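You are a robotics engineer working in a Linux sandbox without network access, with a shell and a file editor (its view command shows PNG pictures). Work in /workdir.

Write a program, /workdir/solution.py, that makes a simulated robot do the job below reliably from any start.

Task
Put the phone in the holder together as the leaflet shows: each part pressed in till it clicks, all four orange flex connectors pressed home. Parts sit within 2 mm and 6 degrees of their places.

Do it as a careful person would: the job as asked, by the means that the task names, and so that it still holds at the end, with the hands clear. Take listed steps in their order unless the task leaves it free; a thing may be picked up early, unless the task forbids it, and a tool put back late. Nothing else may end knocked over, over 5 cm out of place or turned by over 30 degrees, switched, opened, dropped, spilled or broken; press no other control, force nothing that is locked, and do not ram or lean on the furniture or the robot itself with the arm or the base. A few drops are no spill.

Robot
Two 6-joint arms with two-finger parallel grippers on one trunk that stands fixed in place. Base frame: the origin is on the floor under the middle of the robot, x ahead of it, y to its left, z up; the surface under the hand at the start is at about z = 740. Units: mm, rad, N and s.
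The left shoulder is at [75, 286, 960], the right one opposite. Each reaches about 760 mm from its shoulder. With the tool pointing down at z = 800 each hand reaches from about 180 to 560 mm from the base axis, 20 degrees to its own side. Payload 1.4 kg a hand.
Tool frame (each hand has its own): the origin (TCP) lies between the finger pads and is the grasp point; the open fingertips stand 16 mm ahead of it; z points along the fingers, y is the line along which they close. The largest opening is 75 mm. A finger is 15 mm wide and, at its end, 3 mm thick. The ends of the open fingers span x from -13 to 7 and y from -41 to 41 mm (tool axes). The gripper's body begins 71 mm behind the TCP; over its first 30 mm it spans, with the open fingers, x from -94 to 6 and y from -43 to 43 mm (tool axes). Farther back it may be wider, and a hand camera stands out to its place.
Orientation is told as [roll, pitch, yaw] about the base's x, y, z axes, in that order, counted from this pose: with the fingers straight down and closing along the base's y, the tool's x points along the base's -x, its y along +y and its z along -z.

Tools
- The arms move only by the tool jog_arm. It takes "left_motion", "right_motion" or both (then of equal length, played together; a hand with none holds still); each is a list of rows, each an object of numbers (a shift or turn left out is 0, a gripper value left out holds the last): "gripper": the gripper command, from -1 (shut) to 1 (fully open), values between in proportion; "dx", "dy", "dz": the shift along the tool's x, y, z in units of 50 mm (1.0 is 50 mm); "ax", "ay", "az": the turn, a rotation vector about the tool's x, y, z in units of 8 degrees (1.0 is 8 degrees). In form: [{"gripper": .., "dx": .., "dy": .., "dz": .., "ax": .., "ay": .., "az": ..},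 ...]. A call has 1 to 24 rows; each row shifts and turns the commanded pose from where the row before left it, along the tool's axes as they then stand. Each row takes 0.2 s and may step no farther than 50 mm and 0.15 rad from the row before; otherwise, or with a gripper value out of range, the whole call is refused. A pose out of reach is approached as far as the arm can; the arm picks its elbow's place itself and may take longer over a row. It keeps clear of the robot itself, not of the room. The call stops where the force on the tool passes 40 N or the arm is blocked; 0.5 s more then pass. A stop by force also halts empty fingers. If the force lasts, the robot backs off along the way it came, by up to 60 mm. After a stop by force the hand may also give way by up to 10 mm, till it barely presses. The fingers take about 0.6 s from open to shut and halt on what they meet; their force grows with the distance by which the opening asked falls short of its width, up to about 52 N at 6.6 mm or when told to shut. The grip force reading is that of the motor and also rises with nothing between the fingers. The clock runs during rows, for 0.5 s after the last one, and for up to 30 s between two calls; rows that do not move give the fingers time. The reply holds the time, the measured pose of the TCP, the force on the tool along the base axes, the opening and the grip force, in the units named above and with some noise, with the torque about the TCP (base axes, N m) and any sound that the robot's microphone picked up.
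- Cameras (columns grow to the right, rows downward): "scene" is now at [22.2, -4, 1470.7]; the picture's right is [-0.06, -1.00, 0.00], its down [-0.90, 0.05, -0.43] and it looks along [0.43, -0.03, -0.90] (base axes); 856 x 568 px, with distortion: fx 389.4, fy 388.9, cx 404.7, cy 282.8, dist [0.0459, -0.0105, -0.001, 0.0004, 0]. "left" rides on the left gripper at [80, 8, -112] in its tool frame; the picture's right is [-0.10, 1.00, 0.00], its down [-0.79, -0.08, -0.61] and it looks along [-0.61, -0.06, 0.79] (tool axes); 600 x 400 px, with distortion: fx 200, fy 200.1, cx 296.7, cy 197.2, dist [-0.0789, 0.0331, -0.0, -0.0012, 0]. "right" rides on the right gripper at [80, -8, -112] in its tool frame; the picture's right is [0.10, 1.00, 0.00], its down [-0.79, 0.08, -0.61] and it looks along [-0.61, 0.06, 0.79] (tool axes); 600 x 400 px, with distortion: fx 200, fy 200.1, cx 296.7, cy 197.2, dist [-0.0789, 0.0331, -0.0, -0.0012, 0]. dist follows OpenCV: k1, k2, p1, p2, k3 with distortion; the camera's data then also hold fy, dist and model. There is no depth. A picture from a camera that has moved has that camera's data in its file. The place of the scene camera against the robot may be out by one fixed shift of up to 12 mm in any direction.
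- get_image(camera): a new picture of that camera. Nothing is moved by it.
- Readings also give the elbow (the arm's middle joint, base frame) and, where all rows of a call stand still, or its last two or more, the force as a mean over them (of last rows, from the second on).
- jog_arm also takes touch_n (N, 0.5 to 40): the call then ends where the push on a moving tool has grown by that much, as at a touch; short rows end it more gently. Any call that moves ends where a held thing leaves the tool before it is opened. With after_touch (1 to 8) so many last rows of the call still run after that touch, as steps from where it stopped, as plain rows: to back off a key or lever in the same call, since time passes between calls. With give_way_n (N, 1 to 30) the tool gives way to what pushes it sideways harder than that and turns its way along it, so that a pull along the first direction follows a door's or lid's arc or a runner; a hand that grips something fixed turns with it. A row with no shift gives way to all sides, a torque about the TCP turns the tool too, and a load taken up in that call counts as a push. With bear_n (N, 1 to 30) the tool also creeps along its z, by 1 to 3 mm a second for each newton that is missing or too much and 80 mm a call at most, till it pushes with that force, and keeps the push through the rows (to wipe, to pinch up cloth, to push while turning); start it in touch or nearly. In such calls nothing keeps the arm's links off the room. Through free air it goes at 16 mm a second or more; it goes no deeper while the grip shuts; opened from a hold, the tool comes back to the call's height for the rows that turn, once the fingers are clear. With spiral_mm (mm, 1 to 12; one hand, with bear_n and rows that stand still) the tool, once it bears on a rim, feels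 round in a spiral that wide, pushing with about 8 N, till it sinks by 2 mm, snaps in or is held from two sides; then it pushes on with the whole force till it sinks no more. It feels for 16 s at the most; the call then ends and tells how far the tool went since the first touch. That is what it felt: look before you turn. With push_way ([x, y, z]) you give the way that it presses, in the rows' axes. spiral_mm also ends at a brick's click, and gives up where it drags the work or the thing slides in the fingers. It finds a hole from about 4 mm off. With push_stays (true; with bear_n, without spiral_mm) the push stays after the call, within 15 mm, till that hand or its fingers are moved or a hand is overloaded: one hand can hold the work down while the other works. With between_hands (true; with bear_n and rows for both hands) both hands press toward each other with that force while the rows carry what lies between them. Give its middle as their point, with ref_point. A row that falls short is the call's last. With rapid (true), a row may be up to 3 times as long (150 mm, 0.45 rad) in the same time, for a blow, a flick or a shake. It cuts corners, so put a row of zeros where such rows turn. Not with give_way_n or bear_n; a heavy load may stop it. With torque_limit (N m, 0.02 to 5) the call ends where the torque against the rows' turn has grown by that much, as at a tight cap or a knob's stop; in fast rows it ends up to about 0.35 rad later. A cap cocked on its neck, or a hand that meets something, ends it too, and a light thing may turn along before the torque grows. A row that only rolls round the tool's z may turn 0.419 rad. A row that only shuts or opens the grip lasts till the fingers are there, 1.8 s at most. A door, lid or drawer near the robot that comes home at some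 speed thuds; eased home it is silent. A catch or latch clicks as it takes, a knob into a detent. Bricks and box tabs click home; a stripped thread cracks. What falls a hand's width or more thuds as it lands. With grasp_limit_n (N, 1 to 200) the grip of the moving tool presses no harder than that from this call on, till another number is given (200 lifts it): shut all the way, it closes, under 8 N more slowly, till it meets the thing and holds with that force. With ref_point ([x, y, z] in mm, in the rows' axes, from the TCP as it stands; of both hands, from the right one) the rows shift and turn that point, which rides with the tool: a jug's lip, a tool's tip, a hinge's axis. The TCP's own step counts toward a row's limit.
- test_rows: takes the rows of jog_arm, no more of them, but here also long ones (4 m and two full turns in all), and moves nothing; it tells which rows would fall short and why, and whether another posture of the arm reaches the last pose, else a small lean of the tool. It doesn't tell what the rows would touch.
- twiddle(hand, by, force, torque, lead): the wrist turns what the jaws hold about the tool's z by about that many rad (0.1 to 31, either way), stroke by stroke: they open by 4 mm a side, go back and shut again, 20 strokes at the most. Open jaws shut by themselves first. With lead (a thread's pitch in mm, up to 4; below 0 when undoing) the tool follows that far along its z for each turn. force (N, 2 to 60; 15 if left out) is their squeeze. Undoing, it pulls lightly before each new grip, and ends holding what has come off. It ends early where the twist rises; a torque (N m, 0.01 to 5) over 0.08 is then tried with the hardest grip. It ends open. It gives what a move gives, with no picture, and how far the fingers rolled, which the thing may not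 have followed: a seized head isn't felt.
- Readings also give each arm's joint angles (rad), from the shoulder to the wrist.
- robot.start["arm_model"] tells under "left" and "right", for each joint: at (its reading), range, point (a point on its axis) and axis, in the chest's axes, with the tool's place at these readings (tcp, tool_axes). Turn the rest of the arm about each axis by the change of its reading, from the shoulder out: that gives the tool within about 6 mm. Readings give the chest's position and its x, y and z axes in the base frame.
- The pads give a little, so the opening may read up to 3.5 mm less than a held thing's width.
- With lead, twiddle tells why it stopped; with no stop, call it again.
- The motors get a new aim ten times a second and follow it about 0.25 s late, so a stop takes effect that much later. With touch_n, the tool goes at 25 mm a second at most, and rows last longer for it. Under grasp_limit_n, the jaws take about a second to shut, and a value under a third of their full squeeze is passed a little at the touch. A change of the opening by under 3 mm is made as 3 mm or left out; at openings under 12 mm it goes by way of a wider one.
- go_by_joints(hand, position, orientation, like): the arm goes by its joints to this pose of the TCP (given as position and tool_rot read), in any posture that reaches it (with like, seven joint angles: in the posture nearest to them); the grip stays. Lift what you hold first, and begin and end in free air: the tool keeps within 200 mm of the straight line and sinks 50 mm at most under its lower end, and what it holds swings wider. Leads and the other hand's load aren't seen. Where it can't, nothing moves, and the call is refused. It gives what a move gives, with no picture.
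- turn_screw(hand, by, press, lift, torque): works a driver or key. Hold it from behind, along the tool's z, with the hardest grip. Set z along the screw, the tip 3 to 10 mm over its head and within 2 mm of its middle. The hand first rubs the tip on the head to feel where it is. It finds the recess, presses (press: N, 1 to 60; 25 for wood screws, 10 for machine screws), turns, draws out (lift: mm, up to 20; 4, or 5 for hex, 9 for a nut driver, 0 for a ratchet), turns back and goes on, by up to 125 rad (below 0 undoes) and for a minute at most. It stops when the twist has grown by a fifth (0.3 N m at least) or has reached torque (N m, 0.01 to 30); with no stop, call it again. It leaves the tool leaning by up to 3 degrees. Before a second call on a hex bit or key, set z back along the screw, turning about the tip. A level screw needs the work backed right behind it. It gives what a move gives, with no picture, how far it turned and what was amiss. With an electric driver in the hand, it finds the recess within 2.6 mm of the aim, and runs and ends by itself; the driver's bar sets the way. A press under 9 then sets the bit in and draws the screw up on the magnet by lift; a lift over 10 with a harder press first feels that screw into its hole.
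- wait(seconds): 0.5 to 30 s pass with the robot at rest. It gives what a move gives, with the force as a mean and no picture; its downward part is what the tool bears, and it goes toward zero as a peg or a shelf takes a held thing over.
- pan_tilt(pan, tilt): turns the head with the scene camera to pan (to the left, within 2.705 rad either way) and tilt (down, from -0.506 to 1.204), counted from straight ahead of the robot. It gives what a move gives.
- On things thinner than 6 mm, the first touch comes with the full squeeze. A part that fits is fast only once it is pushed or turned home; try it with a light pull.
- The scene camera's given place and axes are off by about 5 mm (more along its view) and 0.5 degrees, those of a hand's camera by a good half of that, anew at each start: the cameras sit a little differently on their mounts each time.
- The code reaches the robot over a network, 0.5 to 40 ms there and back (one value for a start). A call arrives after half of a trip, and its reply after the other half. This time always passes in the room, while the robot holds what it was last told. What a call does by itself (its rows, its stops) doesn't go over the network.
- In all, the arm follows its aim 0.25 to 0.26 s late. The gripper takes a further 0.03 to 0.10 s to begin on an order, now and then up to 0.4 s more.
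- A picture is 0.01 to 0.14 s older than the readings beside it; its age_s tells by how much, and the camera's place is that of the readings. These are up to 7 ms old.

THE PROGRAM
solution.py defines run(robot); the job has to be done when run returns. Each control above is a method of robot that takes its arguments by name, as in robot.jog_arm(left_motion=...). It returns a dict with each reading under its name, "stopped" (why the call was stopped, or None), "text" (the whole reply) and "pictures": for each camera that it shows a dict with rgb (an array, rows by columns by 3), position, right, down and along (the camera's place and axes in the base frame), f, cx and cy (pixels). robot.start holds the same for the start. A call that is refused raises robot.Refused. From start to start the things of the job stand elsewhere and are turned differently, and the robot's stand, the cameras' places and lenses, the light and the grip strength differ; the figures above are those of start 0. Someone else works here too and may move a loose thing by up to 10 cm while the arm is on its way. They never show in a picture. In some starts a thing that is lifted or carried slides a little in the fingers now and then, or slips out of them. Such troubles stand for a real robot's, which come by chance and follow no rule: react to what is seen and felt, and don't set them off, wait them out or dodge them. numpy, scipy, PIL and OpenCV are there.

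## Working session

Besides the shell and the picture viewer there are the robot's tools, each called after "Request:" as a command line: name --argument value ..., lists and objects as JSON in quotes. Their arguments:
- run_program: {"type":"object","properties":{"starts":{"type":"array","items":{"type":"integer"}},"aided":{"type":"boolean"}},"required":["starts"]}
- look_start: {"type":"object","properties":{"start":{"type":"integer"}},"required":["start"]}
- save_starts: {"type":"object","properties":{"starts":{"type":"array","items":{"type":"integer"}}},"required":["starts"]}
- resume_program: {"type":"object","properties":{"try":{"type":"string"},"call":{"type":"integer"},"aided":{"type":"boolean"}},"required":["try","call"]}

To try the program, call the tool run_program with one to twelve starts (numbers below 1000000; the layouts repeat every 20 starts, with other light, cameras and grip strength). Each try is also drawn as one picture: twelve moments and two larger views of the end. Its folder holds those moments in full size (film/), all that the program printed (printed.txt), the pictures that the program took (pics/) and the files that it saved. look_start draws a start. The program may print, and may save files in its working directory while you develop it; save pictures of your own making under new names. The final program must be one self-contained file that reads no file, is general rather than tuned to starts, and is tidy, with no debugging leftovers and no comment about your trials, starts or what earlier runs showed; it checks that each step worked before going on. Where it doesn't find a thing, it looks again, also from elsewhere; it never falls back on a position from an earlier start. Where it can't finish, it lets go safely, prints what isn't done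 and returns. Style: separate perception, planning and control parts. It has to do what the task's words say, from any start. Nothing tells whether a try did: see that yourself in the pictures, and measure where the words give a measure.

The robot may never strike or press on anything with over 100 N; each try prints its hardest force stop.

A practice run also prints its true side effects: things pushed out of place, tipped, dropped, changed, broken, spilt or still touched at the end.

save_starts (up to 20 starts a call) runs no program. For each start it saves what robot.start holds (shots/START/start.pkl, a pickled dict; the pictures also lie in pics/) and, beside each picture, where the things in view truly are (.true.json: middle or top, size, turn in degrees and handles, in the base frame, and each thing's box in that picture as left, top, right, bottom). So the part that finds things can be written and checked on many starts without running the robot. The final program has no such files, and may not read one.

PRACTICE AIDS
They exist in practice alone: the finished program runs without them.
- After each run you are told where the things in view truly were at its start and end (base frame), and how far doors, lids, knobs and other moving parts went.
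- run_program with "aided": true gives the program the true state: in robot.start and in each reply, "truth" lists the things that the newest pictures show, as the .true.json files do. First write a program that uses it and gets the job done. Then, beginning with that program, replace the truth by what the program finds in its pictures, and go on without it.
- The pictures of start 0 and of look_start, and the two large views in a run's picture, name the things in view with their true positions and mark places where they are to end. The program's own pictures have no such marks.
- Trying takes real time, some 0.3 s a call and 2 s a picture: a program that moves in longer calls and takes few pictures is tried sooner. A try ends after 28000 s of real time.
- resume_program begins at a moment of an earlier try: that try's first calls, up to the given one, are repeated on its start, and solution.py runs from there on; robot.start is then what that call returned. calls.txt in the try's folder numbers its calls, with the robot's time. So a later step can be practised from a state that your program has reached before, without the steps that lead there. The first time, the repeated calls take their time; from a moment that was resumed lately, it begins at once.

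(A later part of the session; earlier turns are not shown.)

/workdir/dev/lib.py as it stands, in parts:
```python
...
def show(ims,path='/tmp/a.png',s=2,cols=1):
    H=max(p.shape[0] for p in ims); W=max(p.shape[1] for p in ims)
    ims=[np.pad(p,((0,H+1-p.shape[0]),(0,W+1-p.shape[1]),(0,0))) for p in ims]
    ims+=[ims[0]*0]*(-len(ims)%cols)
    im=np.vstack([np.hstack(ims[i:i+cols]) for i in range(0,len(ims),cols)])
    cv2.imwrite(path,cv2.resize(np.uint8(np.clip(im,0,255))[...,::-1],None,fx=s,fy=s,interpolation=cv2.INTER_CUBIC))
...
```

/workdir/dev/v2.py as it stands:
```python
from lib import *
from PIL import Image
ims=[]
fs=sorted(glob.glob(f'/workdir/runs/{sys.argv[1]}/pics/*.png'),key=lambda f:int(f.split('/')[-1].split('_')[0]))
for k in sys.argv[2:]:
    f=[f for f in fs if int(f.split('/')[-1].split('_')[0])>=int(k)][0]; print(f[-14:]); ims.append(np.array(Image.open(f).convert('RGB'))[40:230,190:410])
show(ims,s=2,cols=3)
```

```bash
cd /workdir && sed -n 268,305p src/f_find.py; cat src/g_plan.py
```

```text
        find_parts(world, [part], views, region)
        part.upside_down ^= part.pose is None


def unknown_things(world, views, region):
    """Where the views agree that something unknown stands: how plainly, and its pose with x along its length.

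    A drawing is least true at its edges, so differences count less there.
    """
    bodies, sums = world.bodies(), 0
    points = np.dstack(np.meshgrid(np.arange(*region[:2]), np.arange(*region[2:]), [0.0], indexing="ij"))
    points[..., 2] = Relief(bodies).under(points, 2)
    for view in views:
        drawn = view.drawn(view.whole, bodies)[0]
        edges = smooth(mismatch(drawn, smooth(drawn, 2)), 2.5)
        strange = np.minimum(mismatch(view.even, drawn, 0.6), 5000) / (1 + edges / 30)
        pixels = np.float32(view.pixels(points + 4 * UP).clip(-9, 9999))
        sums += cv2.remap(np.dstack([strange * view.usable, view.usable]), pixels, None, cv2.INTER_LINEAR)
    strange = sums[..., 0] / (sums[..., 1] + 1)
    for score, (row, column) in peaks(10 * smooth(strange, 2.5), 12, 4):
        blob = cv2.moments(np.pad(strange, 9)[row:row + 19, column:column + 19] ** 2)
        yield score, flat_pose(*points[row, column], math.atan2(2 * blob["mu11"], blob["mu02"] - blob["mu20"]) / 2)


def confirm(world, part, view):
    """Find a part anew in a close view, near where it is thought to be; else its place is unknown.

    A part that a search has found a second time at the same place is taken to be there.
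    """
    top, relief = apply(part.pose, (0, 0, part.flank)), Relief(world.bodies(part))
    views = part.views[-3:] + [view]
    eye, yaws = view.camera[:3, 3], [yaw_of(part.pose)]
    at = None if part.over_seat else settle(world, part, relief, views, eye, top, yaws).pose
    at = fit_part(world, part, part.pose if at is None else at, [view], FLAT, (1.0, 1.0, 0.03), (0.0,))
    if evidence(world, part, at, [view])[1] >= PRESENT:
        part.pose, part.views = at, views
    elif not any(np.linalg.norm(top[:2] - spot) < 4 for spot in part.doubted):
        part.doubted.append(top[:2])
# ---------------------------------------------------------------------------
# Planning
# ---------------------------------------------------------------------------

LEANS = (0.0, 0.15, 0.3, 0.45, 0.6, -0.15, -0.3, -0.45, -0.6)
CLEARANCES = ((9, 2.5, 0), (6, 2.5, 0.6), (6, 1.5, 1.6), (4, 1, 3))    # room in the jaws, room round them, cost
CATCH = 1.2           # a part rests this far above its seat till it is pressed
SEAT_SHIFT, SEAT_TURN = 1.6, 0.08       # how well a part must lie to be pressed
PART_GAP, FINGER_GAP = 1.0, 1.8         # the least room under a part and under a finger when letting go
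PINCH_OPENING = 18.0    # round a thing whose pose is not known
OTHER_WAY_ROUND = 3.0   # the cost of seating a part in another turn than the nearest
REPEAT_COST = 0.75      # the cost of a grip like an earlier one; it counts twice if that one missed
PINCH_COST = 4.0        # the cost of a grip that may catch what the part lies on
RELAY_COST = 5.0        # the cost of putting a part down to grip it anew
MAT_END, LEAFLET_SLOPE = 90.0, 0.65     # the hand keeps off the leaflet, which stands behind the mats
HAND_CORNERS = np.array([(x, y, z) for x, z in ((-94, -71), (-60, -40), (-4.5, 16), (95, -95), (6, 16))
                         for y in (-45, 45)], float)

BODY_FRONT, BODY_TOP = 192.0, 872.0     # the hand and its camera keep off the robot's own stand
CAMERA_AT = (80, 0, -112)

Grasp = namedtuple("Grasp", "hold width opening cost at_end lean")
Transfer = namedtuple("Transfer", "arm grasp target cost sweep", defaults=[None])


@functools.lru_cache(maxsize=None)
def finger_points(narrow, wide):
    """Points on the undersides of both fingers between two openings (tool axes)."""
    profile = np.array([(6.5, -9.6, 7.7), (6.5, TIP, 2.6), (FAR_EDGE, TIP, 2.6), (-18.9, 1.8, 6), (-30, -11, 9)])
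    points = []
    for start, end in zip(profile, profile[1:]):
        for x, z, thickness in np.linspace(start, end, 9):
            for y in np.linspace(narrow / 2, wide / 2 + thickness, math.ceil((wide - narrow) / 2 + thickness)):
                points += [(x, y, z), (x, -y, z)]
    return np.array(points)


def least_opening(width):
    return max(width + 4, 13.0)


def release_opening(tool, width, relief):
    """How wide the fingers can open at this pose to let go."""
    roomy = [width + room for room in (7, 10)
             if relief.rise_needed(apply(tool, finger_points(width, width + room)), 1.5) < -FINGER_GAP - 0.7]
    return min(max([least_opening(width), *roomy]), 75.0)


def strain(arm, tool):
    """A cost for bringing the arm to this pose; infinite where it cannot or must not go."""
    hand = apply(tool, HAND_CORNERS)
    if (hand[:, 0] > MAT_END + LEAFLET_SLOPE * hand[:, 2]).any():
        return math.inf
    joints, miss = arm.joints_for(tool, Calibration.MIDDLE)
    room = np.minimum(joints - arm.kinematics.limits[0], arm.kinematics.limits[1] - joints)
    if miss > 0.1 or room.min() < 0.08 or joints[ELBOW] < LEAST_BEND:
        return math.inf
    x, _, z = apply(arm.kinematics.forward(joints)[0], [CAMERA_AT, (6, 43, -71), (6, -43, -71)]).T
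    front = BODY_FRONT + (BODY_TOP - z) * (0.5, 0, 0)       # the lower the camera, the more room it needs
    if ((x < front) & (z < BODY_TOP)).any():
        return math.inf
    return 4 * max(0.0, 0.95 - joints[ELBOW]) + 4 * max(0.0, 0.25 - room.min()) + 0.5 * max(0.0, joints[0] - 0.7)


def grasp_frame(part, turn, lean, slide, height):
    """The tool's pose in a part's frame: pads centred slide ahead, lowest corner at height."""
    axes = rotation((0, 0, turn)) @ rotation((0, -lean, 0)) @ TOOL_DOWN
    corner = np.array([NEAR_EDGE if lean >= 0 else FAR_EDGE, 0, TIP])
    wedge = min(NEAR_EDGE - FAR_EDGE, (part.flank - max(height, 0)) / max(math.tan(abs(lean)), 1e-3))
    ahead = slide - math.copysign(0.47 * wedge, lean)
    return pose((ahead * math.cos(turn), ahead * math.sin(turn), height) - axes @ corner, axes)


def grip_offsets(part, reach):
    """Where along a part the pads may lie, as shares of its reach, and whether that is its very end."""
    offsets = [] if part.round else [(share, False) for share in (0.3, 0.6) if share * reach <= 8]
    if reach < 12:
        offsets.append((0.6 if part.round else 1 + 1.5 / reach, True))
    return [(0.0, False)] + [(sign * share, at_end) for share, at_end in offsets for sign in (-1, 1)]


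def may_pinch(relief, tool, width, opening):
    """Whether the fingers could come down too far here, and would then shut on something else."""
    shut, wide = (apply(raised(tool, -2), finger_points(gap, gap)) for gap in (width - 0.25, opening))
    return relief.rise_needed(shut, 0) > 0 > relief.rise_needed(wide, 0)


def grasps(part, at, relief):
    """The ways to grip a part that lies at this pose without touching anything else."""
    wanted = min(part.flank - 2.4, 1.5)
    for turn in np.linspace(0, 2 * math.pi, 12 if part.round else 4, endpoint=False):
        along, width = part.size[:2] if abs(math.cos(turn)) > 0.5 else part.size[1::-1]
        for lean, (share, at_end) in itertools.product(LEANS, grip_offsets(part, along / 2)):
            if width > 65 or at_end and lean:
                continue
            tool = at @ grasp_frame(part, turn, lean, share * along / 2, wanted)
            repeats = sum(np.linalg.norm(twist_between(tool, earlier) * (1, 1, 0, 30, 30, 30)) < 6
                          for earlier in part.grips + part.misses)
            cost = (2.5 * abs(lean) + 0.5 * (lean < 0) + 1.2 * abs(share) + 2 * at_end
                    + 6 * abs(tool[2, 1]) + 3 * max(0.0, 0.85 + tool[2, 2]) + REPEAT_COST * repeats)
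            for room, margin, tightness in CLEARANCES:
                opening = max(width + room, 13.0)
                rise = max(0.0, relief.rise_needed(apply(tool, finger_points(width, opening)), margin)) / at[2, 2]
                if wanted + rise <= max(part.flank - 1.8, 0.01):
                    hold = inverse(grasp_frame(part, turn, lean, share * along / 2, wanted + rise))
                    risky = may_pinch(relief, at @ inverse(hold), width, opening)
                    yield Grasp(hold, width, opening, cost + tightness + PINCH_COST * risky, at_end, lean)
                    if not risky:
                        break


def release_pose(target, hold, width, relief):
    """The tool's pose for letting go over target, and how far the part then drops."""
    tool = target @ inverse(hold)
    fingers = apply(tool, finger_points(width, least_opening(width)))
    gap = FINGER_GAP + 0.2 * (least_opening(width) - width - 4)     # fingers that open far could hook a wall
    drop = max(PART_GAP, relief.rise_needed(fingers) + gap)
    return raised(tool, drop), drop


def best_transfer(arms, at, options, targets, relief, favoured=None, bound=math.inf):
    """The cheapest way to take a part from at to one of the targets [(pose, cost)], or None."""
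    candidates = []
    for grasp, (target, extra) in itertools.product(options, targets):
        release, drop = release_pose(target, grasp.hold, grasp.width, relief)
        turned = abs(yaw_of(release @ pose(axes=TOOL_DOWN)))
        if turned < 2.6:
            cost = grasp.cost + extra + 0.6 * (drop - PART_GAP) + 0.5 * turned
            candidates += [(cost + 0.6 * (arm is not favoured), arm, grasp, target, release) for arm in arms]
    best, known = None, {}
    for cost, arm, grasp, target, release in sorted(candidates, key=lambda candidate: candidate[0]):
        if cost >= bound:
            break
        for tool in (at @ inverse(grasp.hold), release):
            key = (arm.side, tool[:3, :3].round(2).tobytes(), tool is release, target[:2, 3].tobytes())
            if cost < bound:
                cost += known[key] if key in known else known.setdefault(key, strain(arm, tool))
        if cost < bound:
            best, bound = Transfer(arm, grasp, target, cost), cost
    return best


def seat_targets(part, at):
    """The poses from which the part can be pressed home; the least turn from at costs nothing."""
    period, seat = 2 * math.pi / part.turns, raised(part.seat, CATCH)
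    nearest = round(wrapped(yaw_of(at) - yaw_of(seat)) / period)
    return [(seat @ flat_pose(0, 0, 0, (nearest + k) * period), OTHER_WAY_ROUND * (k > 0)) for k in range(part.turns)]


def turn_off_seat(part):
    """How far a part is turned off its seat, as a share of what is allowed before pressing."""
    turn = abs(wrapped(yaw_of(part.pose) - yaw_of(part.seat), 2 * math.pi / part.turns))
    return max(turn / SEAT_TURN, turn * np.linalg.norm(part.size[:2]) / 2 / SEAT_SHIFT)


def off_seat(part):
    """The same for its shift or its turn, whichever is worse."""
    return max(np.linalg.norm((part.pose - part.seat)[:2, 3]) / SEAT_SHIFT, turn_off_seat(part))


def can_be_dragged(part):
    """Whether a part lies a little beside its seat, and would slide there under a fingertip."""
    off = (part.pose - part.seat)[:3, 3]
    return abs(off[2]) < 4 and 1.0 < np.linalg.norm(off[:2]) < min(7.0, 0.45 * part.size[:2].min())


def has_room(relief, spot, radius, allowance=0.1):
    """Whether nothing round a spot stands higher than it by more than allowance."""
    points = np.array([(r * math.cos(a), r * math.sin(a), 0) for r in np.linspace(0, radius, 12)
                       for a in np.linspace(0, 2 * math.pi, 60)])
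    return relief.rise_needed(points + spot, 3) < allowance


def at_frame_wall(point):
    return point[2] < FRAME_TOP + 2 and abs((np.abs(point[:2]) - FRAME_HALF).max()) < 6


def resting_places(world, part):
    """Free places where the part can be put down between two grips."""
    relief = Relief(world.bodies(part))
    radius = np.linalg.norm(part.size[:2]) / 2
    if part.flank < 1.5:
        spots = [(*other.post[:3, 3], 0.0) for other in world.parts.values()
                 if min(other.size[:2]) > 0.65 * min(part.size[:2])]
        radius += 4
    else:
        spots = [(x, y, 0.0, 0.0) for x in (-72 - radius, -110 - radius) for y in (0, -60, 60)]
        radius += 10
    return [flat_pose(*spot) for spot in spots if has_room(relief, spot[:3], radius)]


def hanging(part, grasp):
    """For a hand that leans the other way than it gripped: its pose with the pads' middle at the
    origin, and how far the part's free end then hangs down."""
    pads = (NEAR_EDGE - 1.2 if grasp.lean > 0 else FAR_EDGE + 1.2, 0, TIP - 0.8)
    tool = pose(axes=rotation((0, grasp.lean, 0)) @ TOOL_DOWN) @ inverse(pose(pads))
    return tool, -apply(tool @ grasp.hold, part.box)[:, 2].min()


def sweeps(world, part, grasp, relief):
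    """The ways to turn the held part over, each as a cost and the tool's poses.

    The fingers pass astride a free post, which folds the part's hanging end back.
    """
    tool, depth = hanging(part, grasp)
    low, way = POST - 0.5 + part.flank / 2, math.copysign(1, grasp.lean)
    high = max(low, MAT + 2.5 + depth)
    for owner, quarter in itertools.product(world.parts.values(), (0, 1, -1)):
        along, across = np.roll(POST_SHARE * owner.size[:2], quarter) / 2
        post, room = flat_pose(*owner.post[:2, 3], 0, yaw_of(owner.post) + quarter * math.pi / 2), grasp.width / 2
        path = [(-along - depth / 2 - 6, high), (-along, high), (depth - along, low), (along + depth + 12, low)]
        if room > across + 0.8 and relief.under(owner.post[:3, 3]) < POST + 0.1:
            poses = [post @ pose((way * ahead, 0, height)) @ tool for ahead, height in path]
            fingers = np.concatenate([apply(at, finger_points(grasp.width, grasp.width)) for at in poses])
            landing = apply(post, (way * (along + depth + 10), 0, MAT))
            if relief.rise_needed(fingers, 0) < 0 and has_room(relief, landing, depth + 4):
                yield 0.5 * abs(quarter) + 1.5 * max(0.0, 3.5 - room + across), poses


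def best_turn_over(world, arms, part, options, relief, favoured):
    """The way to grip a part and sweep it over a post, or None."""
    def cost(choice):
        arm, grasp = choice
        turned = abs(yaw_of(part.pose @ inverse(grasp.hold) @ pose(axes=TOOL_DOWN)))
        return (grasp.cost - min(hanging(part, grasp)[1], 7) - min(grasp.width, 11) + 3 * max(0.0, turned - 1.8)
                + 0.6 * (arm is not favoured) + 2 * (part.pose[1, 3] * arm.sign < -60))

    wide = min(9.0, part.size[:2].max()) - 0.1
    steep = [grasp for grasp in options if abs(grasp.lean) == max(LEANS) and grasp.width > wide]
    for arm, grasp in sorted(itertools.product(arms, steep), key=cost):
        if strain(arm, part.pose @ inverse(grasp.hold)) < 2:
            for _, poses in sorted(sweeps(world, part, grasp, relief), key=lambda sweep: sweep[0]):
                if poses[0][1, 3] * arm.sign > 0 and strain(arm, poses[0]) + strain(arm, poses[-1]) < 2:
                    return Transfer(arm, grasp, None, 0.0, poses)
    return None


def plan_lay_down(world, arm, part):
    """The pose, leaning sideways, in which to let go of a part that is held by its faces."""
    height = np.linalg.norm(part.size[:2]) / 2 + 2
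    tools = [tool_pose(place[:3, 3] + height * UP, yaw) @ pose(axes=rotation((roll, 0, 0)))
             for place in resting_places(world, part) for yaw in (0.0, 0.8, -0.8) for roll in (0.6, -0.6)]
    return min(tools, key=lambda tool: strain(arm, tool) + np.linalg.norm(twist_between(arm.tool, tool) * LEVER) / 300)


def plan_transfer(world, arms, part, favoured):
    """How to bring a part to its seat, or else to a place from which it can be brought there.

    For a part that lies upside down, a plan with a sweep turns it over.  The plan is None if there is no way.
    """
    relief = Relief(world.bodies(part))
    options = list(grasps(part, part.pose, relief))
    doubt = 2 * RELAY_COST * (tilt_of(part.pose) > 0.17)
    targets = [(target, cost + doubt) for target, cost in seat_targets(part, part.pose)]
    if part.upside_down:
        best = best_turn_over(world, arms, part, options, relief, favoured)
    else:
        firm = [grasp for grasp in options if not grasp.at_end]
        best = best_transfer(arms, part.pose, firm, targets, relief, favoured)
    if best and (part.upside_down or best.cost < RELAY_COST + 2):
        return best, relief
    for place in resting_places(world, part):
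        for turn in (0.0, 0.6, -0.6, 1.57, -1.57):
            rest = place @ flat_pose(0, 0, 0, turn)
            bound = (best.cost if best else math.inf) - RELAY_COST
            first = best_transfer(arms, part.pose, options, [(raised(rest, 0.3), 0.0)], relief, favoured, bound)
            if first:
                firm = [grasp for grasp in grasps(part, rest, relief) if not grasp.at_end]
                targets = seat_targets(part, rest)
                second = best_transfer(arms, rest, firm, targets, relief, first.arm, bound - first.cost)
                if second:
                    best = first._replace(cost=first.cost + second.cost + RELAY_COST)
                    break
    return best, relief


def pressing_pose(spot, yaw, lean):
    """The tool with the lowest part of its shut fingers on spot."""
    contact = NEAR_EDGE if lean > 0 else FAR_EDGE if lean < 0 else (NEAR_EDGE + FAR_EDGE) / 2
    return tool_pose(spot, yaw, lean) @ pose((-contact, 0, 0))


def plan_press(arms, spot, relief, favoured, yaws=(0.0, 0.5, -0.5, 1.57, -1.57), lean_cost=3.5, failed=()):
    """The arm and the pose with which to press on spot; poses like those that failed are shunned."""
    best = (math.inf, None, None)
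    for arm, yaw, lean in itertools.product(arms, yaws, LEANS):
        tool = pressing_pose(spot, yaw, lean)
        cost = lean_cost * abs(lean) + 0.5 * (lean != 0) + 0.5 * (lean < 0) + 0.2 * abs(yaw)
        cost += 0.3 * np.linalg.norm(twist_between(arm.tool, tool)[3:]) if arm is favoured else 0.9
        cost += 3 * max(0.0, relief.rise_needed(apply(tool, finger_points(-SHUT_OVERLAP, -SHUT_OVERLAP))))
        cost += 0.7 * sum(np.linalg.norm(twist_between(other, tool)[3:]) < 0.35 for other in failed)
        if cost < best[0]:
            cost += strain(arm, tool)
            if cost < best[0]:
                best = (cost, arm, tool)
    if best[1] is None:
        raise Trouble(f"no hand can press at {np.round(spot)}")
    return best[1:]


def plan_pinch(arms, spot, relief, favoured):
    """The arm and the pose with which to shut the fingers on whatever stands at spot, and on nothing known."""
    yaws = [wrapped(yaw_of(spot) + turn) for turn in (0, math.pi)]
    arm, tool = plan_press(arms, spot[:3, 3], relief, favoured, yaws)
    return arm, raised(tool, relief.rise_needed(apply(tool, finger_points(0, PINCH_OPENING))) + 2)


def plan_push(arms, stop, shift, relief, favoured):
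    """The arm, and the poses between which its shut fingers push the phone's frame off a stop."""
    spot, outward = BY_STOPS[stop], OUTWARD[stop]
    yaws = (1.57, -1.57) if outward[0] < 0 else (0.0,)      # the fingers' far edge slopes too much to push with
    arm, tool = plan_press(arms, spot + 14 * outward, relief, favoured, yaws)
    fingers = apply(tool, finger_points(-SHUT_OVERLAP, -SHUT_OVERLAP)) - spot
    start, end = (clearance - (fingers[fingers[:, 2] < height] @ outward).min()
                  for clearance, height in ((max(shift @ outward, 0) + 7, 12), (-9, 5)))
    return arm, shifted(tool, start * outward), shifted(tool, end * outward)


def viewpoint(arms, spot, favoured, close=False):
    """The arm and the pose from which a hand's camera looks steeply down on spot (x, y, z).

    Leaning the hand ahead brings its camera down for a close look.
    """
    height, leans, sight = (38.0, (0.6, 0.45, 0.3, 0.15, 0.0), -0.75) if close else (47.0, LEANS[:4], -0.385)
    best = (math.inf, None, None)
    for arm, yaw, lean in itertools.product(arms, (0.0, 0.8, -0.8, 1.57, -1.57), leans):
        tool = tool_pose((0, 0, height), yaw, lean)
        camera = tool @ arm.mount
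        ray = camera[:3, :3] @ (0, sight, 1)
        tool = shifted(tool, spot - camera[:3, 3] - ray * (spot[2] - camera[2, 3]) / ray[2])
        cost = 4 * abs(lean - leans[0]) + 0.4 * abs(yaw) + 0.6 * (arm is not favoured)
        if cost < best[0]:
            best = min(best, (cost + strain(arm, tool), arm, tool), key=lambda choice: choice[0])
    if best[1] is None:
        raise Trouble(f"no hand can look at {np.round(spot)}")
    return best[1:]


def nearest_reachable(arm, spots, height):
    """The tool's pose over the first of these spots that the arm reaches with ease."""
    poses = [(tool_pose((*spot, height), lean=lean), 0.3 * k + 6 * lean)
             for k, spot in enumerate(spots) for lean in LEANS[:3]]
    return min(poses, key=lambda choice: choice[1] + strain(arm, choice[0]))[0]
```

```bash
cd /workdir && head -c 1500 runs/051_start703/calls.txt; echo; awk '{print}' runs/051_start703/calls.txt | cut -c1-150 | sed -n 28,150p
```

```text
1 1.8 s jog_arm
2 4.0 s jog_arm
3 4.0 s get_image
4 5.3 s jog_arm
5 8.4 s jog_arm
6 8.5 s get_image
7 11.3 s jog_arm
8 13.4 s jog_arm
9 13.4 s get_image
10 17.9 s jog_arm
11 18.7 s jog_arm
12 18.7 s get_image
13 20.9 s jog_arm
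14 22.8 s jog_arm
15 24.9 s jog_arm
16 25.0 s get_image
17 26.8 s jog_arm
18 28.2 s jog_arm
19 28.2 s get_image
20 31.7 s jog_arm
21 33.7 s jog_arm
22 33.7 s get_image
23 36.2 s jog_arm
24 36.3 s get_image
25 40.9 s jog_arm
26 41.6 s jog_arm
27 41.6 s get_image
28 43.7 s jog_arm
29 45.7 s jog_arm
30 47.8 s jog_arm
31 47.8 s get_image
32 49.7 s jog_arm
33 51.0 s jog_arm
34 51.0 s get_image
35 54.7 s jog_arm
36 56.9 s jog_arm
37 56.9 s get_image
38 60.0 s jog_arm
39 60.0 s get_image
40 63.1 s jog_arm
41 63.2 s get_image
42 96.7 s jog_arm
43 98.8 s jog_arm
44 98.8 s get_image
45 101.0 s jog_arm
46 101.7 s jog_arm
47 103.5 s jog_arm
48 107.9 s jog_arm
49 110.0 s jog_arm
50 110.0 s get_image
51 111.9 s jog_arm
52 113.2 s jog_arm
53 115.3 s jog_arm
54 116.2 s jog_arm
55 116.3 s get_image
56 118.8 s jog_arm
57 120.5 s jog_arm
58 121.4 s jog_arm
59 122.1 s jog_arm
60 124.3 s jog_arm
61 129.2 s jog_arm
62 131.4 s jog_arm
63 131.4 s get_image
64 136.8 s jog_arm
65 139.0 s jog_arm
66 139.0 s get_image
67 141.6 s jog_arm
68 142.4 s jog_arm
69 144.0 s jog_arm
70 147.8 s jog_arm
71 149.9 s jog_arm
72 149.9 s get_image
73 151.8 s jog_arm
74 156.2 s jog_arm
75 158.3 s jog_arm
76 159.2 s jog_arm
77 160.5 s jog_arm
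78 162.2 s jog_arm
79 166.2 s jog_arm
80 168.3 s jog_arm
28 43.7 s jog_arm
29 45.7 s jog_arm
30 47.8 s jog_arm
31 47.8 s get_image
32 49.7 s jog_arm
33 51.0 s jog_arm
34 51.0 s get_image
35 54.7 s jog_arm
36 56.9 s jog_arm
37 56.9 s get_image
38 60.0 s jog_arm
39 60.0 s get_image
40 63.1 s jog_arm
41 63.2 s get_image
42 96.7 s jog_arm
43 98.8 s jog_arm
44 98.8 s get_image
45 101.0 s jog_arm
46 101.7 s jog_arm
47 103.5 s jog_arm
48 107.9 s jog_arm
49 110.0 s jog_arm
50 110.0 s get_image
51 111.9 s jog_arm
52 113.2 s jog_arm
53 115.3 s jog_arm
54 116.2 s jog_arm
55 116.3 s get_image
56 118.8 s jog_arm
57 120.5 s jog_arm
58 121.4 s jog_arm
59 122.1 s jog_arm
60 124.3 s jog_arm
61 129.2 s jog_arm
62 131.4 s jog_arm
63 131.4 s get_image
64 136.8 s jog_arm
65 139.0 s jog_arm
66 139.0 s get_image
67 141.6 s jog_arm
68 142.4 s jog_arm
69 144.0 s jog_arm
70 147.8 s jog_arm
71 149.9 s jog_arm
72 149.9 s get_image
73 151.8 s jog_arm
74 156.2 s jog_arm
75 158.3 s jog_arm
76 159.2 s jog_arm
77 160.5 s jog_arm
78 162.2 s jog_arm
79 166.2 s jog_arm
80 168.3 s jog_arm
81 168.3 s get_image
82 171.2 s jog_arm
83 171.2 s get_image
84 174.0 s jog_arm
85 176.2 s jog_arm
86 176.2 s get_image
87 191.9 s jog_arm
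88 194.1 s jog_arm
89 194.1 s get_image
90 196.9 s jog_arm
91 197.0 s get_image
92 200.0 s jog_arm
93 200.0 s get_image
94 218.8 s jog_arm
95 220.9 s jog_arm
96 220.9 s get_image
97 224.0 s jog_arm
98 226.2 s jog_arm
99 226.2 s get_image
100 229.2 s jog_arm
101 231.4 s jog_arm
102 231.4 s get_image
103 234.3 s jog_arm
104 236.4 s jog_arm
105 236.4 s get_image
106 248.6 s jog_arm
107 250.8 s jog_arm
108 250.8 s get_image
109 254.2 s jog_arm
110 258.3 s jog_arm
111 260.4 s jog_arm
112 260.5 s get_image
113 263.6 s jog_arm
114 263.7 s get_image
115 289.2 s jog_arm
116 291.4 s jog_arm
117 291.4 s get_image
118 294.1 s jog_arm
119 294.1 s get_image
120 298.0 s jog_arm
121 303.4 s jog_arm
122 305.9 s jog_arm
123 308.0 s jog_arm
124 308.0 s get_image
125 310.1 s jog_arm
126 311.6 s jog_arm
127 317.2 s jog_arm
128 319.9 s jog_arm
129 322.1 s jog_arm
130 322.1 s get_image
131 325.1 s jog_arm
132 325.2 s get_image
133 328.2 s jog_arm
134 328.3 s get_image
135 355.8 s jog_arm
136 358.0 s jog_arm
137 358.0 s get_image
138 360.9 s jog_arm
139 360.9 s get_image
140 364.0 s jog_arm
141 364.0 s get_image
142 397.7 s jog_arm
143 399.9 s jog_arm
144 399.9 s get_image
145 403.0 s jog_arm
146 405.1 s jog_arm
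147 405.2 s get_image
148 408.3 s jog_arm
149 410.4 s jog_arm
150 410.4 s get_image
```

```bash
cd /workdir/dev && python v2.py 051_start703 63 66 72 81 83 86 && cat lib.py | head -40; cat ../src/d_arm.py
```

```text
s/067_left.png
s/067_left.png
s/077_left.png
s/081_left.png
s/088_left.png
s/088_left.png
import sys,pickle,time,glob,json,os
sys.path.insert(0,'/workdir/dev')
SRC=['a_head','a_model','a_place','b_render','c_align','d_arm']
for _f in SRC+sorted(os.path.basename(p)[:-3] for p in glob.glob('/workdir/src/[e-z]_*.py')):
    exec(compile(open(f'/workdir/src/{_f}.py').read(),f'/workdir/src/{_f}.py','exec'))
np.set_printoptions(linewidth=200,suppress=True)
def show(ims,path='/tmp/a.png',s=2,cols=1):
    H=max(p.shape[0] for p in ims); W=max(p.shape[1] for p in ims)
    ims=[np.pad(p,((0,H+1-p.shape[0]),(0,W+1-p.shape[1]),(0,0))) for p in ims]
    ims+=[ims[0]*0]*(-len(ims)%cols)
    im=np.vstack([np.hstack(ims[i:i+cols]) for i in range(0,len(ims),cols)])
    cv2.imwrite(path,cv2.resize(np.uint8(np.clip(im,0,255))[...,::-1],None,fx=s,fy=s,interpolation=cv2.INTER_CUBIC))
def rnd(x,n=1):
    if isinstance(x,(list,tuple,np.ndarray)): return [rnd(a,n) for a in x]
    return x if isinstance(x,str) else (round(float(x),n) if round(float(x),n)%1 else int(round(float(x))))
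def loadrun(r): return pickle.load(open(glob.glob(f'/workdir/runs/{r}*/log.pkl')[0],'rb'))
def view_of(P):
    v=View(*straighten(P['pic'],USABLE_ROWS,P['blur']),P['camera'],finger_faces(P['opening'],P['mount'])); v.opening=P['opening']; return v
def world_of(P):
    W=World()
    for n,a in P.get('flaps',{}).items(): W.connectors[n].angle=a
    for n,p in P['parts'].items(): W.parts[n].pose=p
    return W
def ortho(views,P,half,px,power=8):
    xs=np.arange(half[0],-half[0],-px); ys=np.arange(half[1],-half[1],-px); X,Y=np.meshgrid(xs,ys,indexing='ij')
    pts=apply(P,np.dstack([X,Y,0*X])); acc=0;Wt=1e-30
    for v in views:
        d=v.camera[:3,3]-P[:3,3]; dist=np.linalg.norm(d)
        if (inverse(v.camera)@P)[2,3]<20: continue
        uv=np.float32(v.pixels(pts)); ok=cv2.remap(v.clear_of_fingers(1),uv[...,0],uv[...,1],cv2.INTER_LINEAR)>0.99
        w=ok*(100/dist*(d[2]/dist)**1.5)**power; acc=acc+w[...,None]*cv2.remap(v.image,uv[...,0],uv[...,1],cv2.INTER_CUBIC); Wt=Wt+w
    return acc/Wt[...,None]
def tick(im,half,px,step=5,gamma=1):
    im=np.uint8(255*(np.clip(im,0,255)/255)**gamma).copy(); h,w=im.shape[:2]
    for k in range(-int(half[0]),int(half[0])+1):
        v=int(round((half[0]-k)/px)); cv2.line(im,(0,v),(10 if k%step==0 else 4,v),(255,0,0) if k==0 else (255,255,0) if k%10==0 else (0,0,0))
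    for k in range(-int(half[1]),int(half[1])+1):
        u=int(round((half[1]-k)/px)); cv2.line(im,(u,0),(u,10 if k%step==0 else 4),(255,0,0) if k==0 else (255,255,0) if k%10==0 else (0,0,0))
    return im
def tpose(t,O):
# ---------------------------------------------------------------------------
# Control: one arm
# ---------------------------------------------------------------------------

TOOL_DOWN = np.diag([-1.0, 1.0, -1.0])
TIP, NEAR_EDGE, FAR_EDGE = 16.0, 7.0, -4.5      # the fingers' end face in tool axes: its z, and its ends in x
UP = np.array([0.0, 0.0, 1.0])
MOVING_JOINTS, ELBOW = [0, 1, 3, 4, 5, 6], 2
FRICTION = np.array([3.3, 3.3, 0.8, 7.5, 8.0, 6.5]) / 1000     # how far each joint trails its command
STIFFNESS = np.array([230, 470, 280, 12, 10.5, 10])            # N m for each radian that a joint is held back
RUN_UP = np.array([9, 12, 8, -22, 20, 20]) / 1000              # a last stretch that takes up all play
RUN_UP_LENGTH = 7.5
LEAST_BEND = 0.6    # with a straighter elbow, friction reads as a great force
BLOCKED = 13.0      # an upward force that is more than friction shows
ASTRAY = 4.0        # a hand that keeps missing its goal by this much is held back by something
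ABOVE_ALL = 36.0    # no part of the work reaches this height
GRIP_FORCE, PIVOT_FORCE = 15.0, 3.0     # a firm grip, and one in which a part can pivot


class Trouble(Exception):
    """A step did not go as planned."""


def tool_pose(tip, yaw=0.0, lean=0.0):
    """The tool with the middle of its fingertips at tip, turned by yaw, leaning ahead by lean."""
    axes = rotation((0, 0, yaw)) @ rotation((0, -lean, 0)) @ TOOL_DOWN
    return pose(np.asarray(tip, float) - TIP * axes[:, 2], axes)


def tip_of(tool):
    return apply(tool, (0, 0, TIP))


def shifted(transform, shift):
    return pose(shift) @ transform


def raised(transform, height):
    return shifted(transform, height * UP)


class Kinematics:
    """The arm's chain of joints, as the robot describes it, in the base frame."""

    def __init__(self, model, chest):
        self.zero = np.array(model["at"], float)[MOVING_JOINTS]
        self.limits = np.array(model["range"], float)[MOVING_JOINTS].T
        self.points = apply(chest, model["point"])[MOVING_JOINTS]
        self.axes = np.array([unit(chest[:3, :3] @ model["axis"][k]) for k in MOVING_JOINTS])
        u, _, v = np.linalg.svd(np.array(model["tool_axes"], float).T)
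        self.tool = chest @ pose(model["tcp"], u @ v)

    def forward(self, joints):
        """The tool's pose and its Jacobian."""
        turn, shift, axes, points = np.eye(3), np.zeros(3), np.empty((6, 3)), np.empty((6, 3))
        for k, angle in enumerate(joints - self.zero):
            axes[k], points[k] = turn @ self.axes[k], turn @ self.points[k] + shift
            turn = turn @ rotation(self.axes[k] * angle)
            shift = points[k] - turn @ self.points[k]
        tool = pose(shift, turn) @ self.tool
        return tool, np.vstack([np.cross(axes, tool[:3, 3] - points).T, axes.T])

    def solve(self, goal, joints, forward=None):
        """Joint angles near the given ones that reach goal, and by how much they miss it."""
        before = math.inf
        for _ in range(40):
            tool, jacobian = (forward or self.forward)(joints)
            miss = twist_between(tool, goal) * LEVER
            distance = np.linalg.norm(miss)
            if distance < 0.005 or abs(before - distance) < 0.01 * distance:
                break
            before, jacobian = distance, jacobian * LEVER[:, None]
            step = np.linalg.solve(jacobian.T @ jacobian + 9 * np.eye(6), jacobian.T @ miss)
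            joints = np.clip(joints + step / max(1.0, np.abs(step).max() / 0.5), *self.limits)
        return joints, distance


class Calibration:
    """Where the tool truly is in the workplace at given joint readings; learnt from each look.

    A Kalman filter over the joints' play, offsets, sag and scale, the pose of the arm's
    foot, and a shift of the tool.
    """

    SPREAD = np.r_[[0.003] * 6, [0.04] * 6, [0.04] * 6, [0.015] * 6, [25] * 3, [0.02] * 3, [1.5] * 3]
    MIDDLE = np.array([0.4, 0.7, 1.7, 0.7, 1.57, 0.4])

    def __init__(self, kinematics, workplace):
        self.kinematics, self.to_workplace = kinematics, inverse(workplace)
        self.state, self.covariance = np.zeros(len(self.SPREAD)), np.diag(self.SPREAD ** 2)
        self.last_joints = self.MIDDLE

    def _terms(self, joints):
        """For each joint, the factors of its play, offset, sag and scale."""
        tool, jacobian = self.kinematics.forward(joints)
        to_weight = tool[:3, :3] @ (-30, 0, -130)
        load = (jacobian[2] + jacobian[3] * to_weight[1] - jacobian[4] * to_weight[0]) / 300
        return np.array([np.exp(-np.abs(joints - self.last_joints) / 0.15), np.ones(6), load, joints - self.MIDDLE])

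    def forward(self, joints):
        """The tool's true pose and its Jacobian, in the workplace frame."""
        errors = (self._terms(joints) * self.state[:24].reshape(4, 6)).sum(0)
        tool, jacobian = self.kinematics.forward(joints + errors)
        foot = pose(self.state[24:27], rotation(self.state[27:30])) @ self.to_workplace
        return foot @ tool @ pose(self.state[30:]), (foot[:3, :3] @ jacobian.reshape(2, 3, 6)).reshape(6, 6)

    def expect(self, joints, mount):
        """The camera's expected pose, the covariance of that, and its slope by the state."""
        kept = np.r_[self._terms(joints)[0], np.ones(27)]
        self.state, self.last_joints = self.state * kept, joints
        self.covariance = self.covariance * np.outer(kept, kept) + np.diag((1 - kept ** 2) * self.SPREAD ** 2)
        self.covariance[:6, :6] += np.eye(6) * 0.001 ** 2
        tool, jacobian = self.forward(joints)
        camera = tool @ mount
        by_joint = jacobian_at(jacobian, camera[:3, 3] - tool[:3, 3])
        by_foot = jacobian_at(np.eye(6), camera[:3, 3] - self.state[24:27])
        by_tool = np.vstack([tool[:3, :3], np.zeros((3, 3))])
        slope = np.hstack([by_joint * factors for factors in self._terms(joints)] + [by_foot, by_tool])
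        return camera, slope @ self.covariance @ slope.T, slope

    def learn(self, slope, surprise, noise):
        gain = self.covariance @ slope.T @ np.linalg.inv(slope @ self.covariance @ slope.T + noise)
        self.state = self.state + gain @ surprise
        self.covariance = self.covariance - gain @ slope @ self.covariance
        self.covariance = (self.covariance + self.covariance.T) / 2


def jacobian_at(jacobian, offset):
    """The Jacobian of a point that rides at this offset from the one it was given for."""
    return np.vstack([jacobian[:3] + np.cross(jacobian[3:].T, offset).T, jacobian[3:]])


def gripper_row(opening):
    return {"gripper": float(np.clip(opening / 37.5 - 1, -1, 1))}


class Arm:
    """Moves one arm by true poses in the workplace frame."""

    def __init__(self, robot, side, sounds):
        self.robot, self.sounds = robot, sounds
        self.side, self.sign = side, 1 if side == "left" else -1
        start = robot.start
        chest = pose(start["chest position"], np.array(start["chest axes"], float).T)
        self.kinematics = Kinematics(start["arm_model"][side], chest)
        self.calibration = Calibration(self.kinematics, pose((0, 0, TABLE)))
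        self.take_reading(start)
        self.command = self.joints
        self.sag = np.zeros(6)      # how far the joints hang behind their command, friction aside
        self.mount = self.given_mount = inverse(self.read_pose) @ camera_of(start["pictures"][side])
        self.blur = 0.8
        self.way_out, self.due = [], []

    def take_reading(self, reply):
        axes = Rotation.from_euler("xyz", reply[self.side + "_tool_rot"]).as_matrix() @ TOOL_DOWN
        self.read_pose = pose(reply[self.side + "_position"], axes)
        guess = np.array(reply[self.side + "_joint angles"], float)[MOVING_JOINTS]
        self.joints = self.kinematics.solve(self.read_pose, guess)[0]
        self.opening = float(reply[self.side + "_gripper_width"])
        self.force = np.array(reply[self.side + "_force"], float)

    @property
    def latched(self):
        """Whether the part at hand was heard to click home, and not to pop out again."""
        return bool(self.sounds) and self.sounds[-1] != "pop"

    @property
    def tool(self):
        return self.calibration.forward(self.joints)[0]

    def levers(self, joints):
        """How the fingertips move with each joint."""
        tool, jacobian = self.calibration.forward(joints)
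        return jacobian_at(jacobian, TIP * tool[:3, 2])[:3]

    def joints_for(self, goal, near=None):
        return self.kinematics.solve(goal, self.joints if near is None else near, self.calibration.forward)

    def joints_in_passing(self, goal, near):
        """Joint angles that put the fingertips where goal has them; the hand leans rather than stretch the arm."""
        joints = self.joints_for(goal, near)[0].copy()
        if joints[ELBOW] < LEAST_BEND:
            joints[ELBOW], free = LEAST_BEND, [0, 1, 3]
            for _ in range(6):
                miss = tip_of(goal) - tip_of(self.calibration.forward(joints)[0])
                joints[free] += np.linalg.solve(self.levers(joints)[:, free], miss).clip(-0.2, 0.2)
        return joints

    def joints_along(self, goals, stride):
        """Joint angles, a row apart: the way out if one is due, then through these poses.

        The fingertips go straight; the hand turns as it would if each joint moved evenly.
        """
        path, self.due = [self.joints] + self.due, []
        for goal in goals:
            first = path[-1]
            start = self.calibration.forward(first)[0]
            twist = twist_between(start, goal)
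            last = self.joints_in_passing(goal, first if np.linalg.norm(twist * LEVER) < 60 else Calibration.MIDDLE)
            count = max(1, math.ceil(max(np.linalg.norm(twist[:3]) / stride, np.abs(last - first).max() / 0.16)))
            for share in np.arange(1, count) / count:
                joints = first + share * (last - first)
                tool, tip = self.calibration.forward(joints)[0], tip_of(start) + share * (tip_of(goal) - tip_of(start))
                path.append(self.joints_in_passing(shifted(tool, tip - tip_of(tool)), joints))
            path.append(last)
        return path[1:]

    def rows_through(self, path):
        """Rows that take the commanded pose through these joint angles in turn."""
        rows, here = [], self.kinematics.forward(self.command)[0]
        for joints in path:
            start, there = here, self.kinematics.forward(joints)[0]
            twist = twist_between(start, there)
            count = max(1, math.ceil(max(np.linalg.norm(twist[:3]) / 49, np.linalg.norm(twist[3:]) / 0.148)))
            for k in range(count):
                before, here = here, nudged(start, twist * (k + 1) / count)
                step = inverse(before) @ here
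                values = np.r_[step[:3, 3] / 50, np.degrees(rotation_vector(step[:3, :3])) / 8]
                rows.append(dict(zip(("dx", "dy", "dz", "ax", "ay", "az"), map(float, values))))
        return rows

    def play(self, rows, **options):
        for first in range(0, len(rows), 24):
            reply = self.robot.jog_arm(**{self.side + "_motion": rows[first:first + 24]}, **options)
            self.take_reading(reply)
            self.sounds += re.findall("snap|click|pop", str(reply.get("heard")))
            if reply["stopped"]:
                self.command = self.joints
                raise Trouble(f"the {self.side} arm stopped: {reply['stopped']}")
            if "out of reach" in reply["text"]:
                self.command = self.joints + self.sag
                raise Trouble(f"the {self.side} arm fell short")

    def run(self, path, rest=1, opening=None):
        """Lead the joints through these angles; a new opening is made once the hand is up."""
        lowest, highest = self.kinematics.limits
        led = [np.clip(joints, lowest + 0.04, highest - 0.04) + self.sag for joints in path]
        rows = self.rows_through(led) + [{}] * rest
        if opening is not None:
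            heights = [tip_of(self.calibration.forward(joints)[0])[2] for joints in [self.joints] + path]
            up = int(np.argmax(np.array(heights) >= min(max(heights) - 1, ABOVE_ALL)))
            first = min(len(self.rows_through(led[:up])) + (up > 0), len(rows) - 1)
            rows[first] = {**rows[first], **gripper_row(opening)}
        self.play(rows)
        self.command = led[-1]

    def with_friction(self, path):
        """The path with each joint led by its friction, the way that it is then moving."""
        led, before, lead = [], self.joints, np.zeros(6)
        for joints in path:
            lead = np.clip(lead + 5 * (joints - before), -FRICTION, FRICTION)
            led.append(joints + lead)
            before = joints
        return led

    def move(self, *goals, stride=40.0, **options):
        """Go straight through poses."""
        self.run(self.with_friction(self.joints_along(goals, stride)), **options)

    def approach(self, goal, via=(), tolerance=math.inf, stride=40.0, **options):
        """Come down on goal through free air, all joints ending in the same direction each time.

        The sag is learnt from each attempt, and each is judged a little more leniently than the
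        one before; a click ends them.  After a long swing the joints' play lies anywhere, so
        that attempt does not count.  Returns the fingertips' error.
        """
        *path, last = self.joints_along([*via, raised(goal, RUN_UP_LENGTH)], stride)
        joints, miss = self.joints_for(goal, last)
        if miss > 0.5:
            raise Trouble(f"the {self.side} arm cannot reach {tip_of(goal).round()}")
        levers = self.levers(joints)
        run_up = RUN_UP + np.linalg.pinv(levers) @ (-RUN_UP_LENGTH * UP - levers @ RUN_UP)
        lead, path = FRICTION * np.sign(RUN_UP), self.with_friction(path)
        self.way_out, sag, misses = [joints - run_up * share for share in (0.3, 1)], self.sag, 0
        heard, swung = len(self.sounds), abs(joints[0] - self.joints[0]) > 0.08
        for attempt in range(24):
            self.run(path + [joints + lead - run_up * share for share in (1, 1, 2 / 3, 1 / 3, 0)], **options)
            error = tip_of(self.tool) - tip_of(goal)
            if self.latched and len(self.sounds) > heard:
                return error
            if self.force[2] > BLOCKED and error[2] > 0.5:
                self.sag = sag
                raise Trouble(f"the {self.side} hand has come down on something")
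            if self.force[2] < BLOCKED:
                trust = 0.9 if np.linalg.norm(error) > (3 if attempt else 2) else 0.35 if attempt > 1 else 0.5
                self.sag = self.sag + (joints - self.joints) * trust
            else:
                self.sag = self.sag - 0.25 * run_up
            near = np.linalg.norm(error * (1, 1, 0.5 if error[2] > 0 else 0.8)) < tolerance * (1 + 0.09 * attempt)
            if near and (attempt or not swung):
                return error
            misses += np.linalg.norm(error) > ASTRAY
            if misses > 3:
                break
            path = self.with_friction(self.way_out)
        self.sag = sag
        raise Trouble(f"the {self.side} hand does not get to {tip_of(goal).round()}")

    def rise_to(self, height):
        """Go straight up from wherever the hand has got to, and learn the sag anew."""
        for _ in range(6):
            with contextlib.suppress(Trouble):
                path = self.joints_along([raised(self.tool, max(6.0, height - tip_of(self.tool)[2]))], 10)
                self.run(self.with_friction(path), rest=2)
                self.sag = self.sag + path[-1] - self.joints
                if tip_of(self.tool)[2] > height - 6:
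                    return

    def leave(self):
        """Begin the next motion by going back the way that the last approach came."""
        self.due = self.way_out

    def push_on(self, depth):
        """Carry the command straight down, whatever the fingers meet."""
        here = self.kinematics.forward(self.command)[0]
        self.run([self.kinematics.solve(raised(here, -step), self.command)[0] - self.sag
                  for step in np.linspace(0, depth, math.ceil(depth / 2.5) + 1)[1:]], rest=0)

    def touch_down(self, gap):
        """Go down till the fingertips rest lightly on what lies about gap below them."""
        for step in (max(gap, 0.0) + 1.5, 1.5, 1.5, 1.5):
            before = tip_of(self.tool)[2]
            self.push_on(step)
            if self.force[2] > 8 or before - tip_of(self.tool)[2] < step - 1.2:
                return

    def bear(self, *forces):
        """Push on what the fingertips rest on with each of these forces in turn."""
        give = self.levers(self.joints) / 1000 / STIFFNESS
        self.run([self.joints + force @ give for force in forces], rest=0)

    def grip(self, opening, force=GRIP_FORCE):
        self.play([gripper_row(opening)], grasp_limit_n=force)

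    def grip_lightly(self, width, opening):
        """Grip a part so that it can pivot; start over where the jaws stall or bite too hard."""
        for attempt in range(4):
            if attempt:
                self.grip(opening)
            self.grip(0, PIVOT_FORCE)
            if -0.7 < self.opening - width < 0.3 or self.opening < width - 2.5:
                return

    def holds(self, width):
        return abs(self.opening - width) < 2.5

    def holds_flat(self, thickness):
        return max(0.3, thickness - 1.3) < self.opening < thickness + 0.8
```

```bash
cd /workdir/dev && ls ../runs/051_start703/pics/*.png | sed 's/.*pics.//' | sed -n 15,40p | tr '\n' ' '; cat > v3.py <<'E'
from lib import *
from PIL import Image
run=sys.argv[1]; ims=[]
fs=sorted(glob.glob(f'/workdir/runs/{run}/pics/*.png'),key=lambda f:int(f.split('/')[-1].split('_')[0]))
a,b=int(sys.argv[2]),int(sys.argv[3])
for f in fs:
    k=int(f.split('/')[-1].split('_')[0])
    if a<=k<=b:
        im=np.array(Image.open(f).convert('RGB'))[50:220,200:400].copy(); cv2.putText(im,str(k),(3,12),0,0.4,(255,255,0)); ims.append(im)
show(ims,s=float(sys.argv[4]) if len(sys.argv)>4 else 2,cols=4,path=sys.argv[5] if len(sys.argv)>5 else '/tmp/a.png')
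E
python v3.py 051_start703 60 100 2.2
```

```text
044_left.png 047_left.png 049_left.png 053_left.png 061_left.png 067_left.png 077_left.png 081_left.png 088_left.png 099_left.png 101_left.png 105_left.png 109_left.png 111_left.png 113_left.png 117_left.png 120_left.png 124_left.png 127_left.png 131_left.png 135_right.png 138_right.png 142_right.png 144_right.png 150_left.png 157_left.png 
```

View /tmp/a.png

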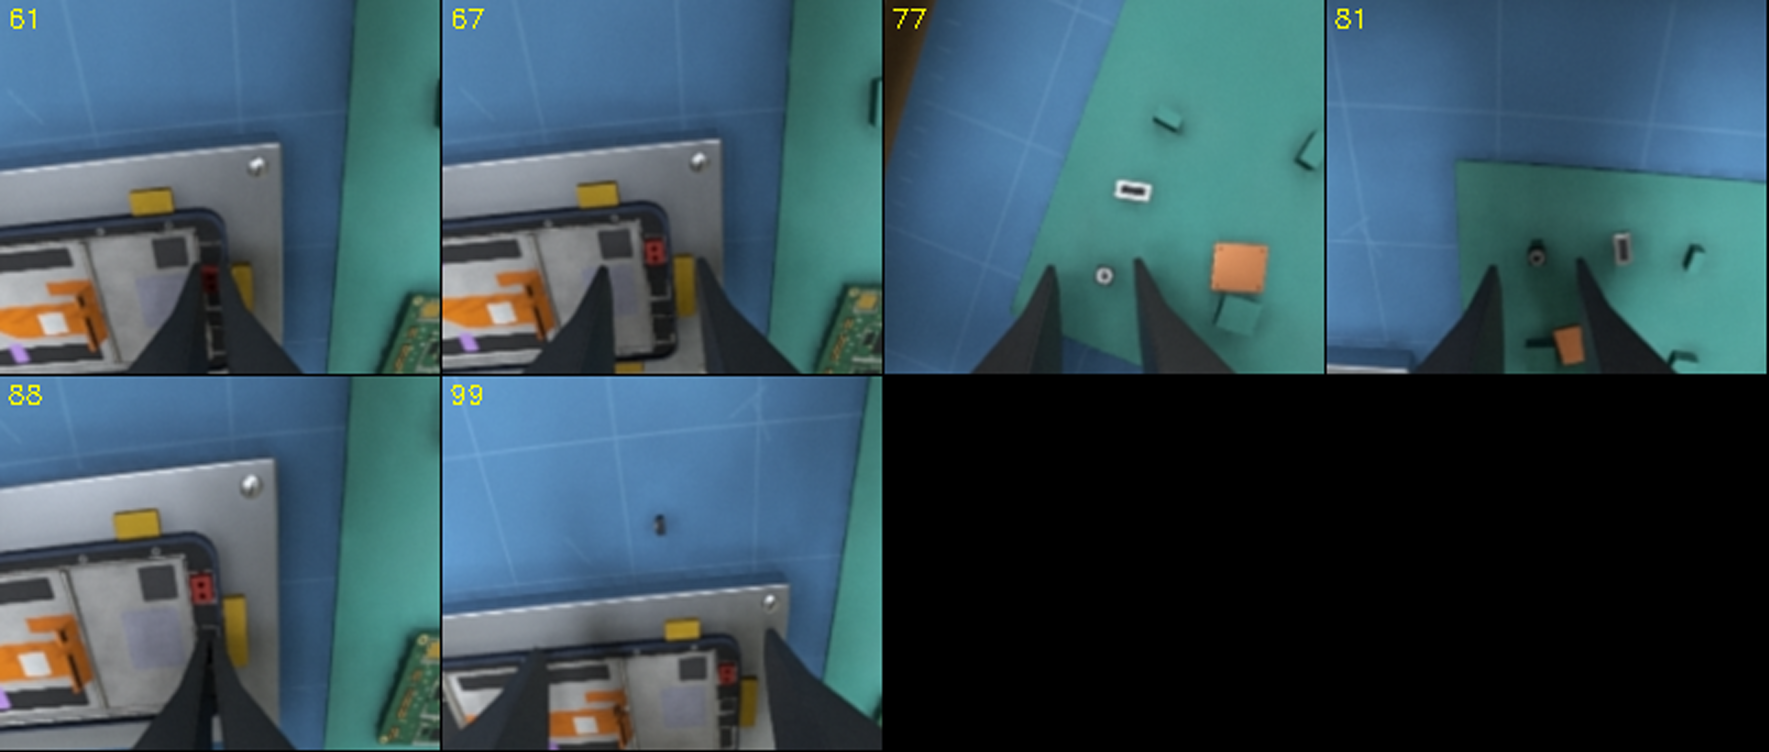

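```bash
cd /workdir/dev && ls ../runs/051_start703/pics/*.png | sed 's/.*pics.//; s/.png//' | tr '\n' ' ' | cut -c1-1800; echo; python v3.py 051_start703 100 215 1.6 /tmp/a.png; ls ../runs/051_start711/pics/*.png | sed 's/.*pics.//; s/.png//' | tr '\n' ' ' | cut -c1-900; python v3.py 051_start711 95 175 1.8 /tmp/b.png
```

```text
000_left 000_right 000_scene 003_scene 006_right 010_right 014_right 019_right 022_right 026_left 028_left 032_left 037_left 040_left 044_left 047_left 049_left 053_left 061_left 067_left 077_left 081_left 088_left 099_left 101_left 105_left 109_left 111_left 113_left 117_left 120_left 124_left 127_left 131_left 135_right 138_right 142_right 144_right 150_left 157_left 159_left 161_left 165_left 167_left 169_left 173_left 176_left 179_left 182_left 186_left 190_right 192_right 197_left 200_left 203_left 206_left 210_left 218_left 220_left 223_left 226_left 228_left 232_left 239_left 249_left 255_left 257_left 260_left 263_left 266_left 269_left 274_left 276_left 278_left 282_left 285_left 288_left 291_left 294_left 299_right 301_right 305_left 308_left 311_left 315_left 320_right 327_left 332_left 338_left 340_left 342_left 346_left 349_left 352_left 355_left 358_left 362_right 364_right 369_left 372_left 375_left 378_left 382_left 387_left 393_left 400_left 402_left 405_left 409_left 411_left 413_left 416_left 419_left 422_left 425_left 429_left 433_right 435_right 439_left 442_left 445_left 449_left 452_left 455_left 459_left 461_left 464_left 468_left 470_left 472_left 475_left 478_left 481_left 484_left 488_left 492_right 494_right 498_left 501_left 504_left 507_left 511_left 516_left 521_left 

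000_left 000_right 000_scene 003_scene 006_right 010_right 014_right 018_right 021_right 025_left 028_left 032_left 035_left 039_left 043_left 046_left 050_left 054_left 062_left 073_left 084_left 091_left 101_left 106_left 109_left 120_left 125_left 129_left 134_left 143_left 145_left 148_left 151_left 153_left 156_left 161_left 166_left 169_left 172_left 176_left 179_left 182_left 186_left 191_right 193_right 197_right 202_left 205_left 208_left 212_left 216_left 220_left 224_left 230_left 233_left 236_left 240_left 243_left 246_left 249_left 254_right 256_right 260_right 265_left 268_left 271_left 274_left 278_left 284_left 288_left 293_left 295_left 299_left 302_left 304_left 309_left 311_left 324_left 327_left 330_left 333_left 335_left 338_left 343_left 345_left 348_left 352_left 355_left 358_left 361_left 366_right 368_right 372_right 377_left 380_left 383_left 386_left 390_left 3
```

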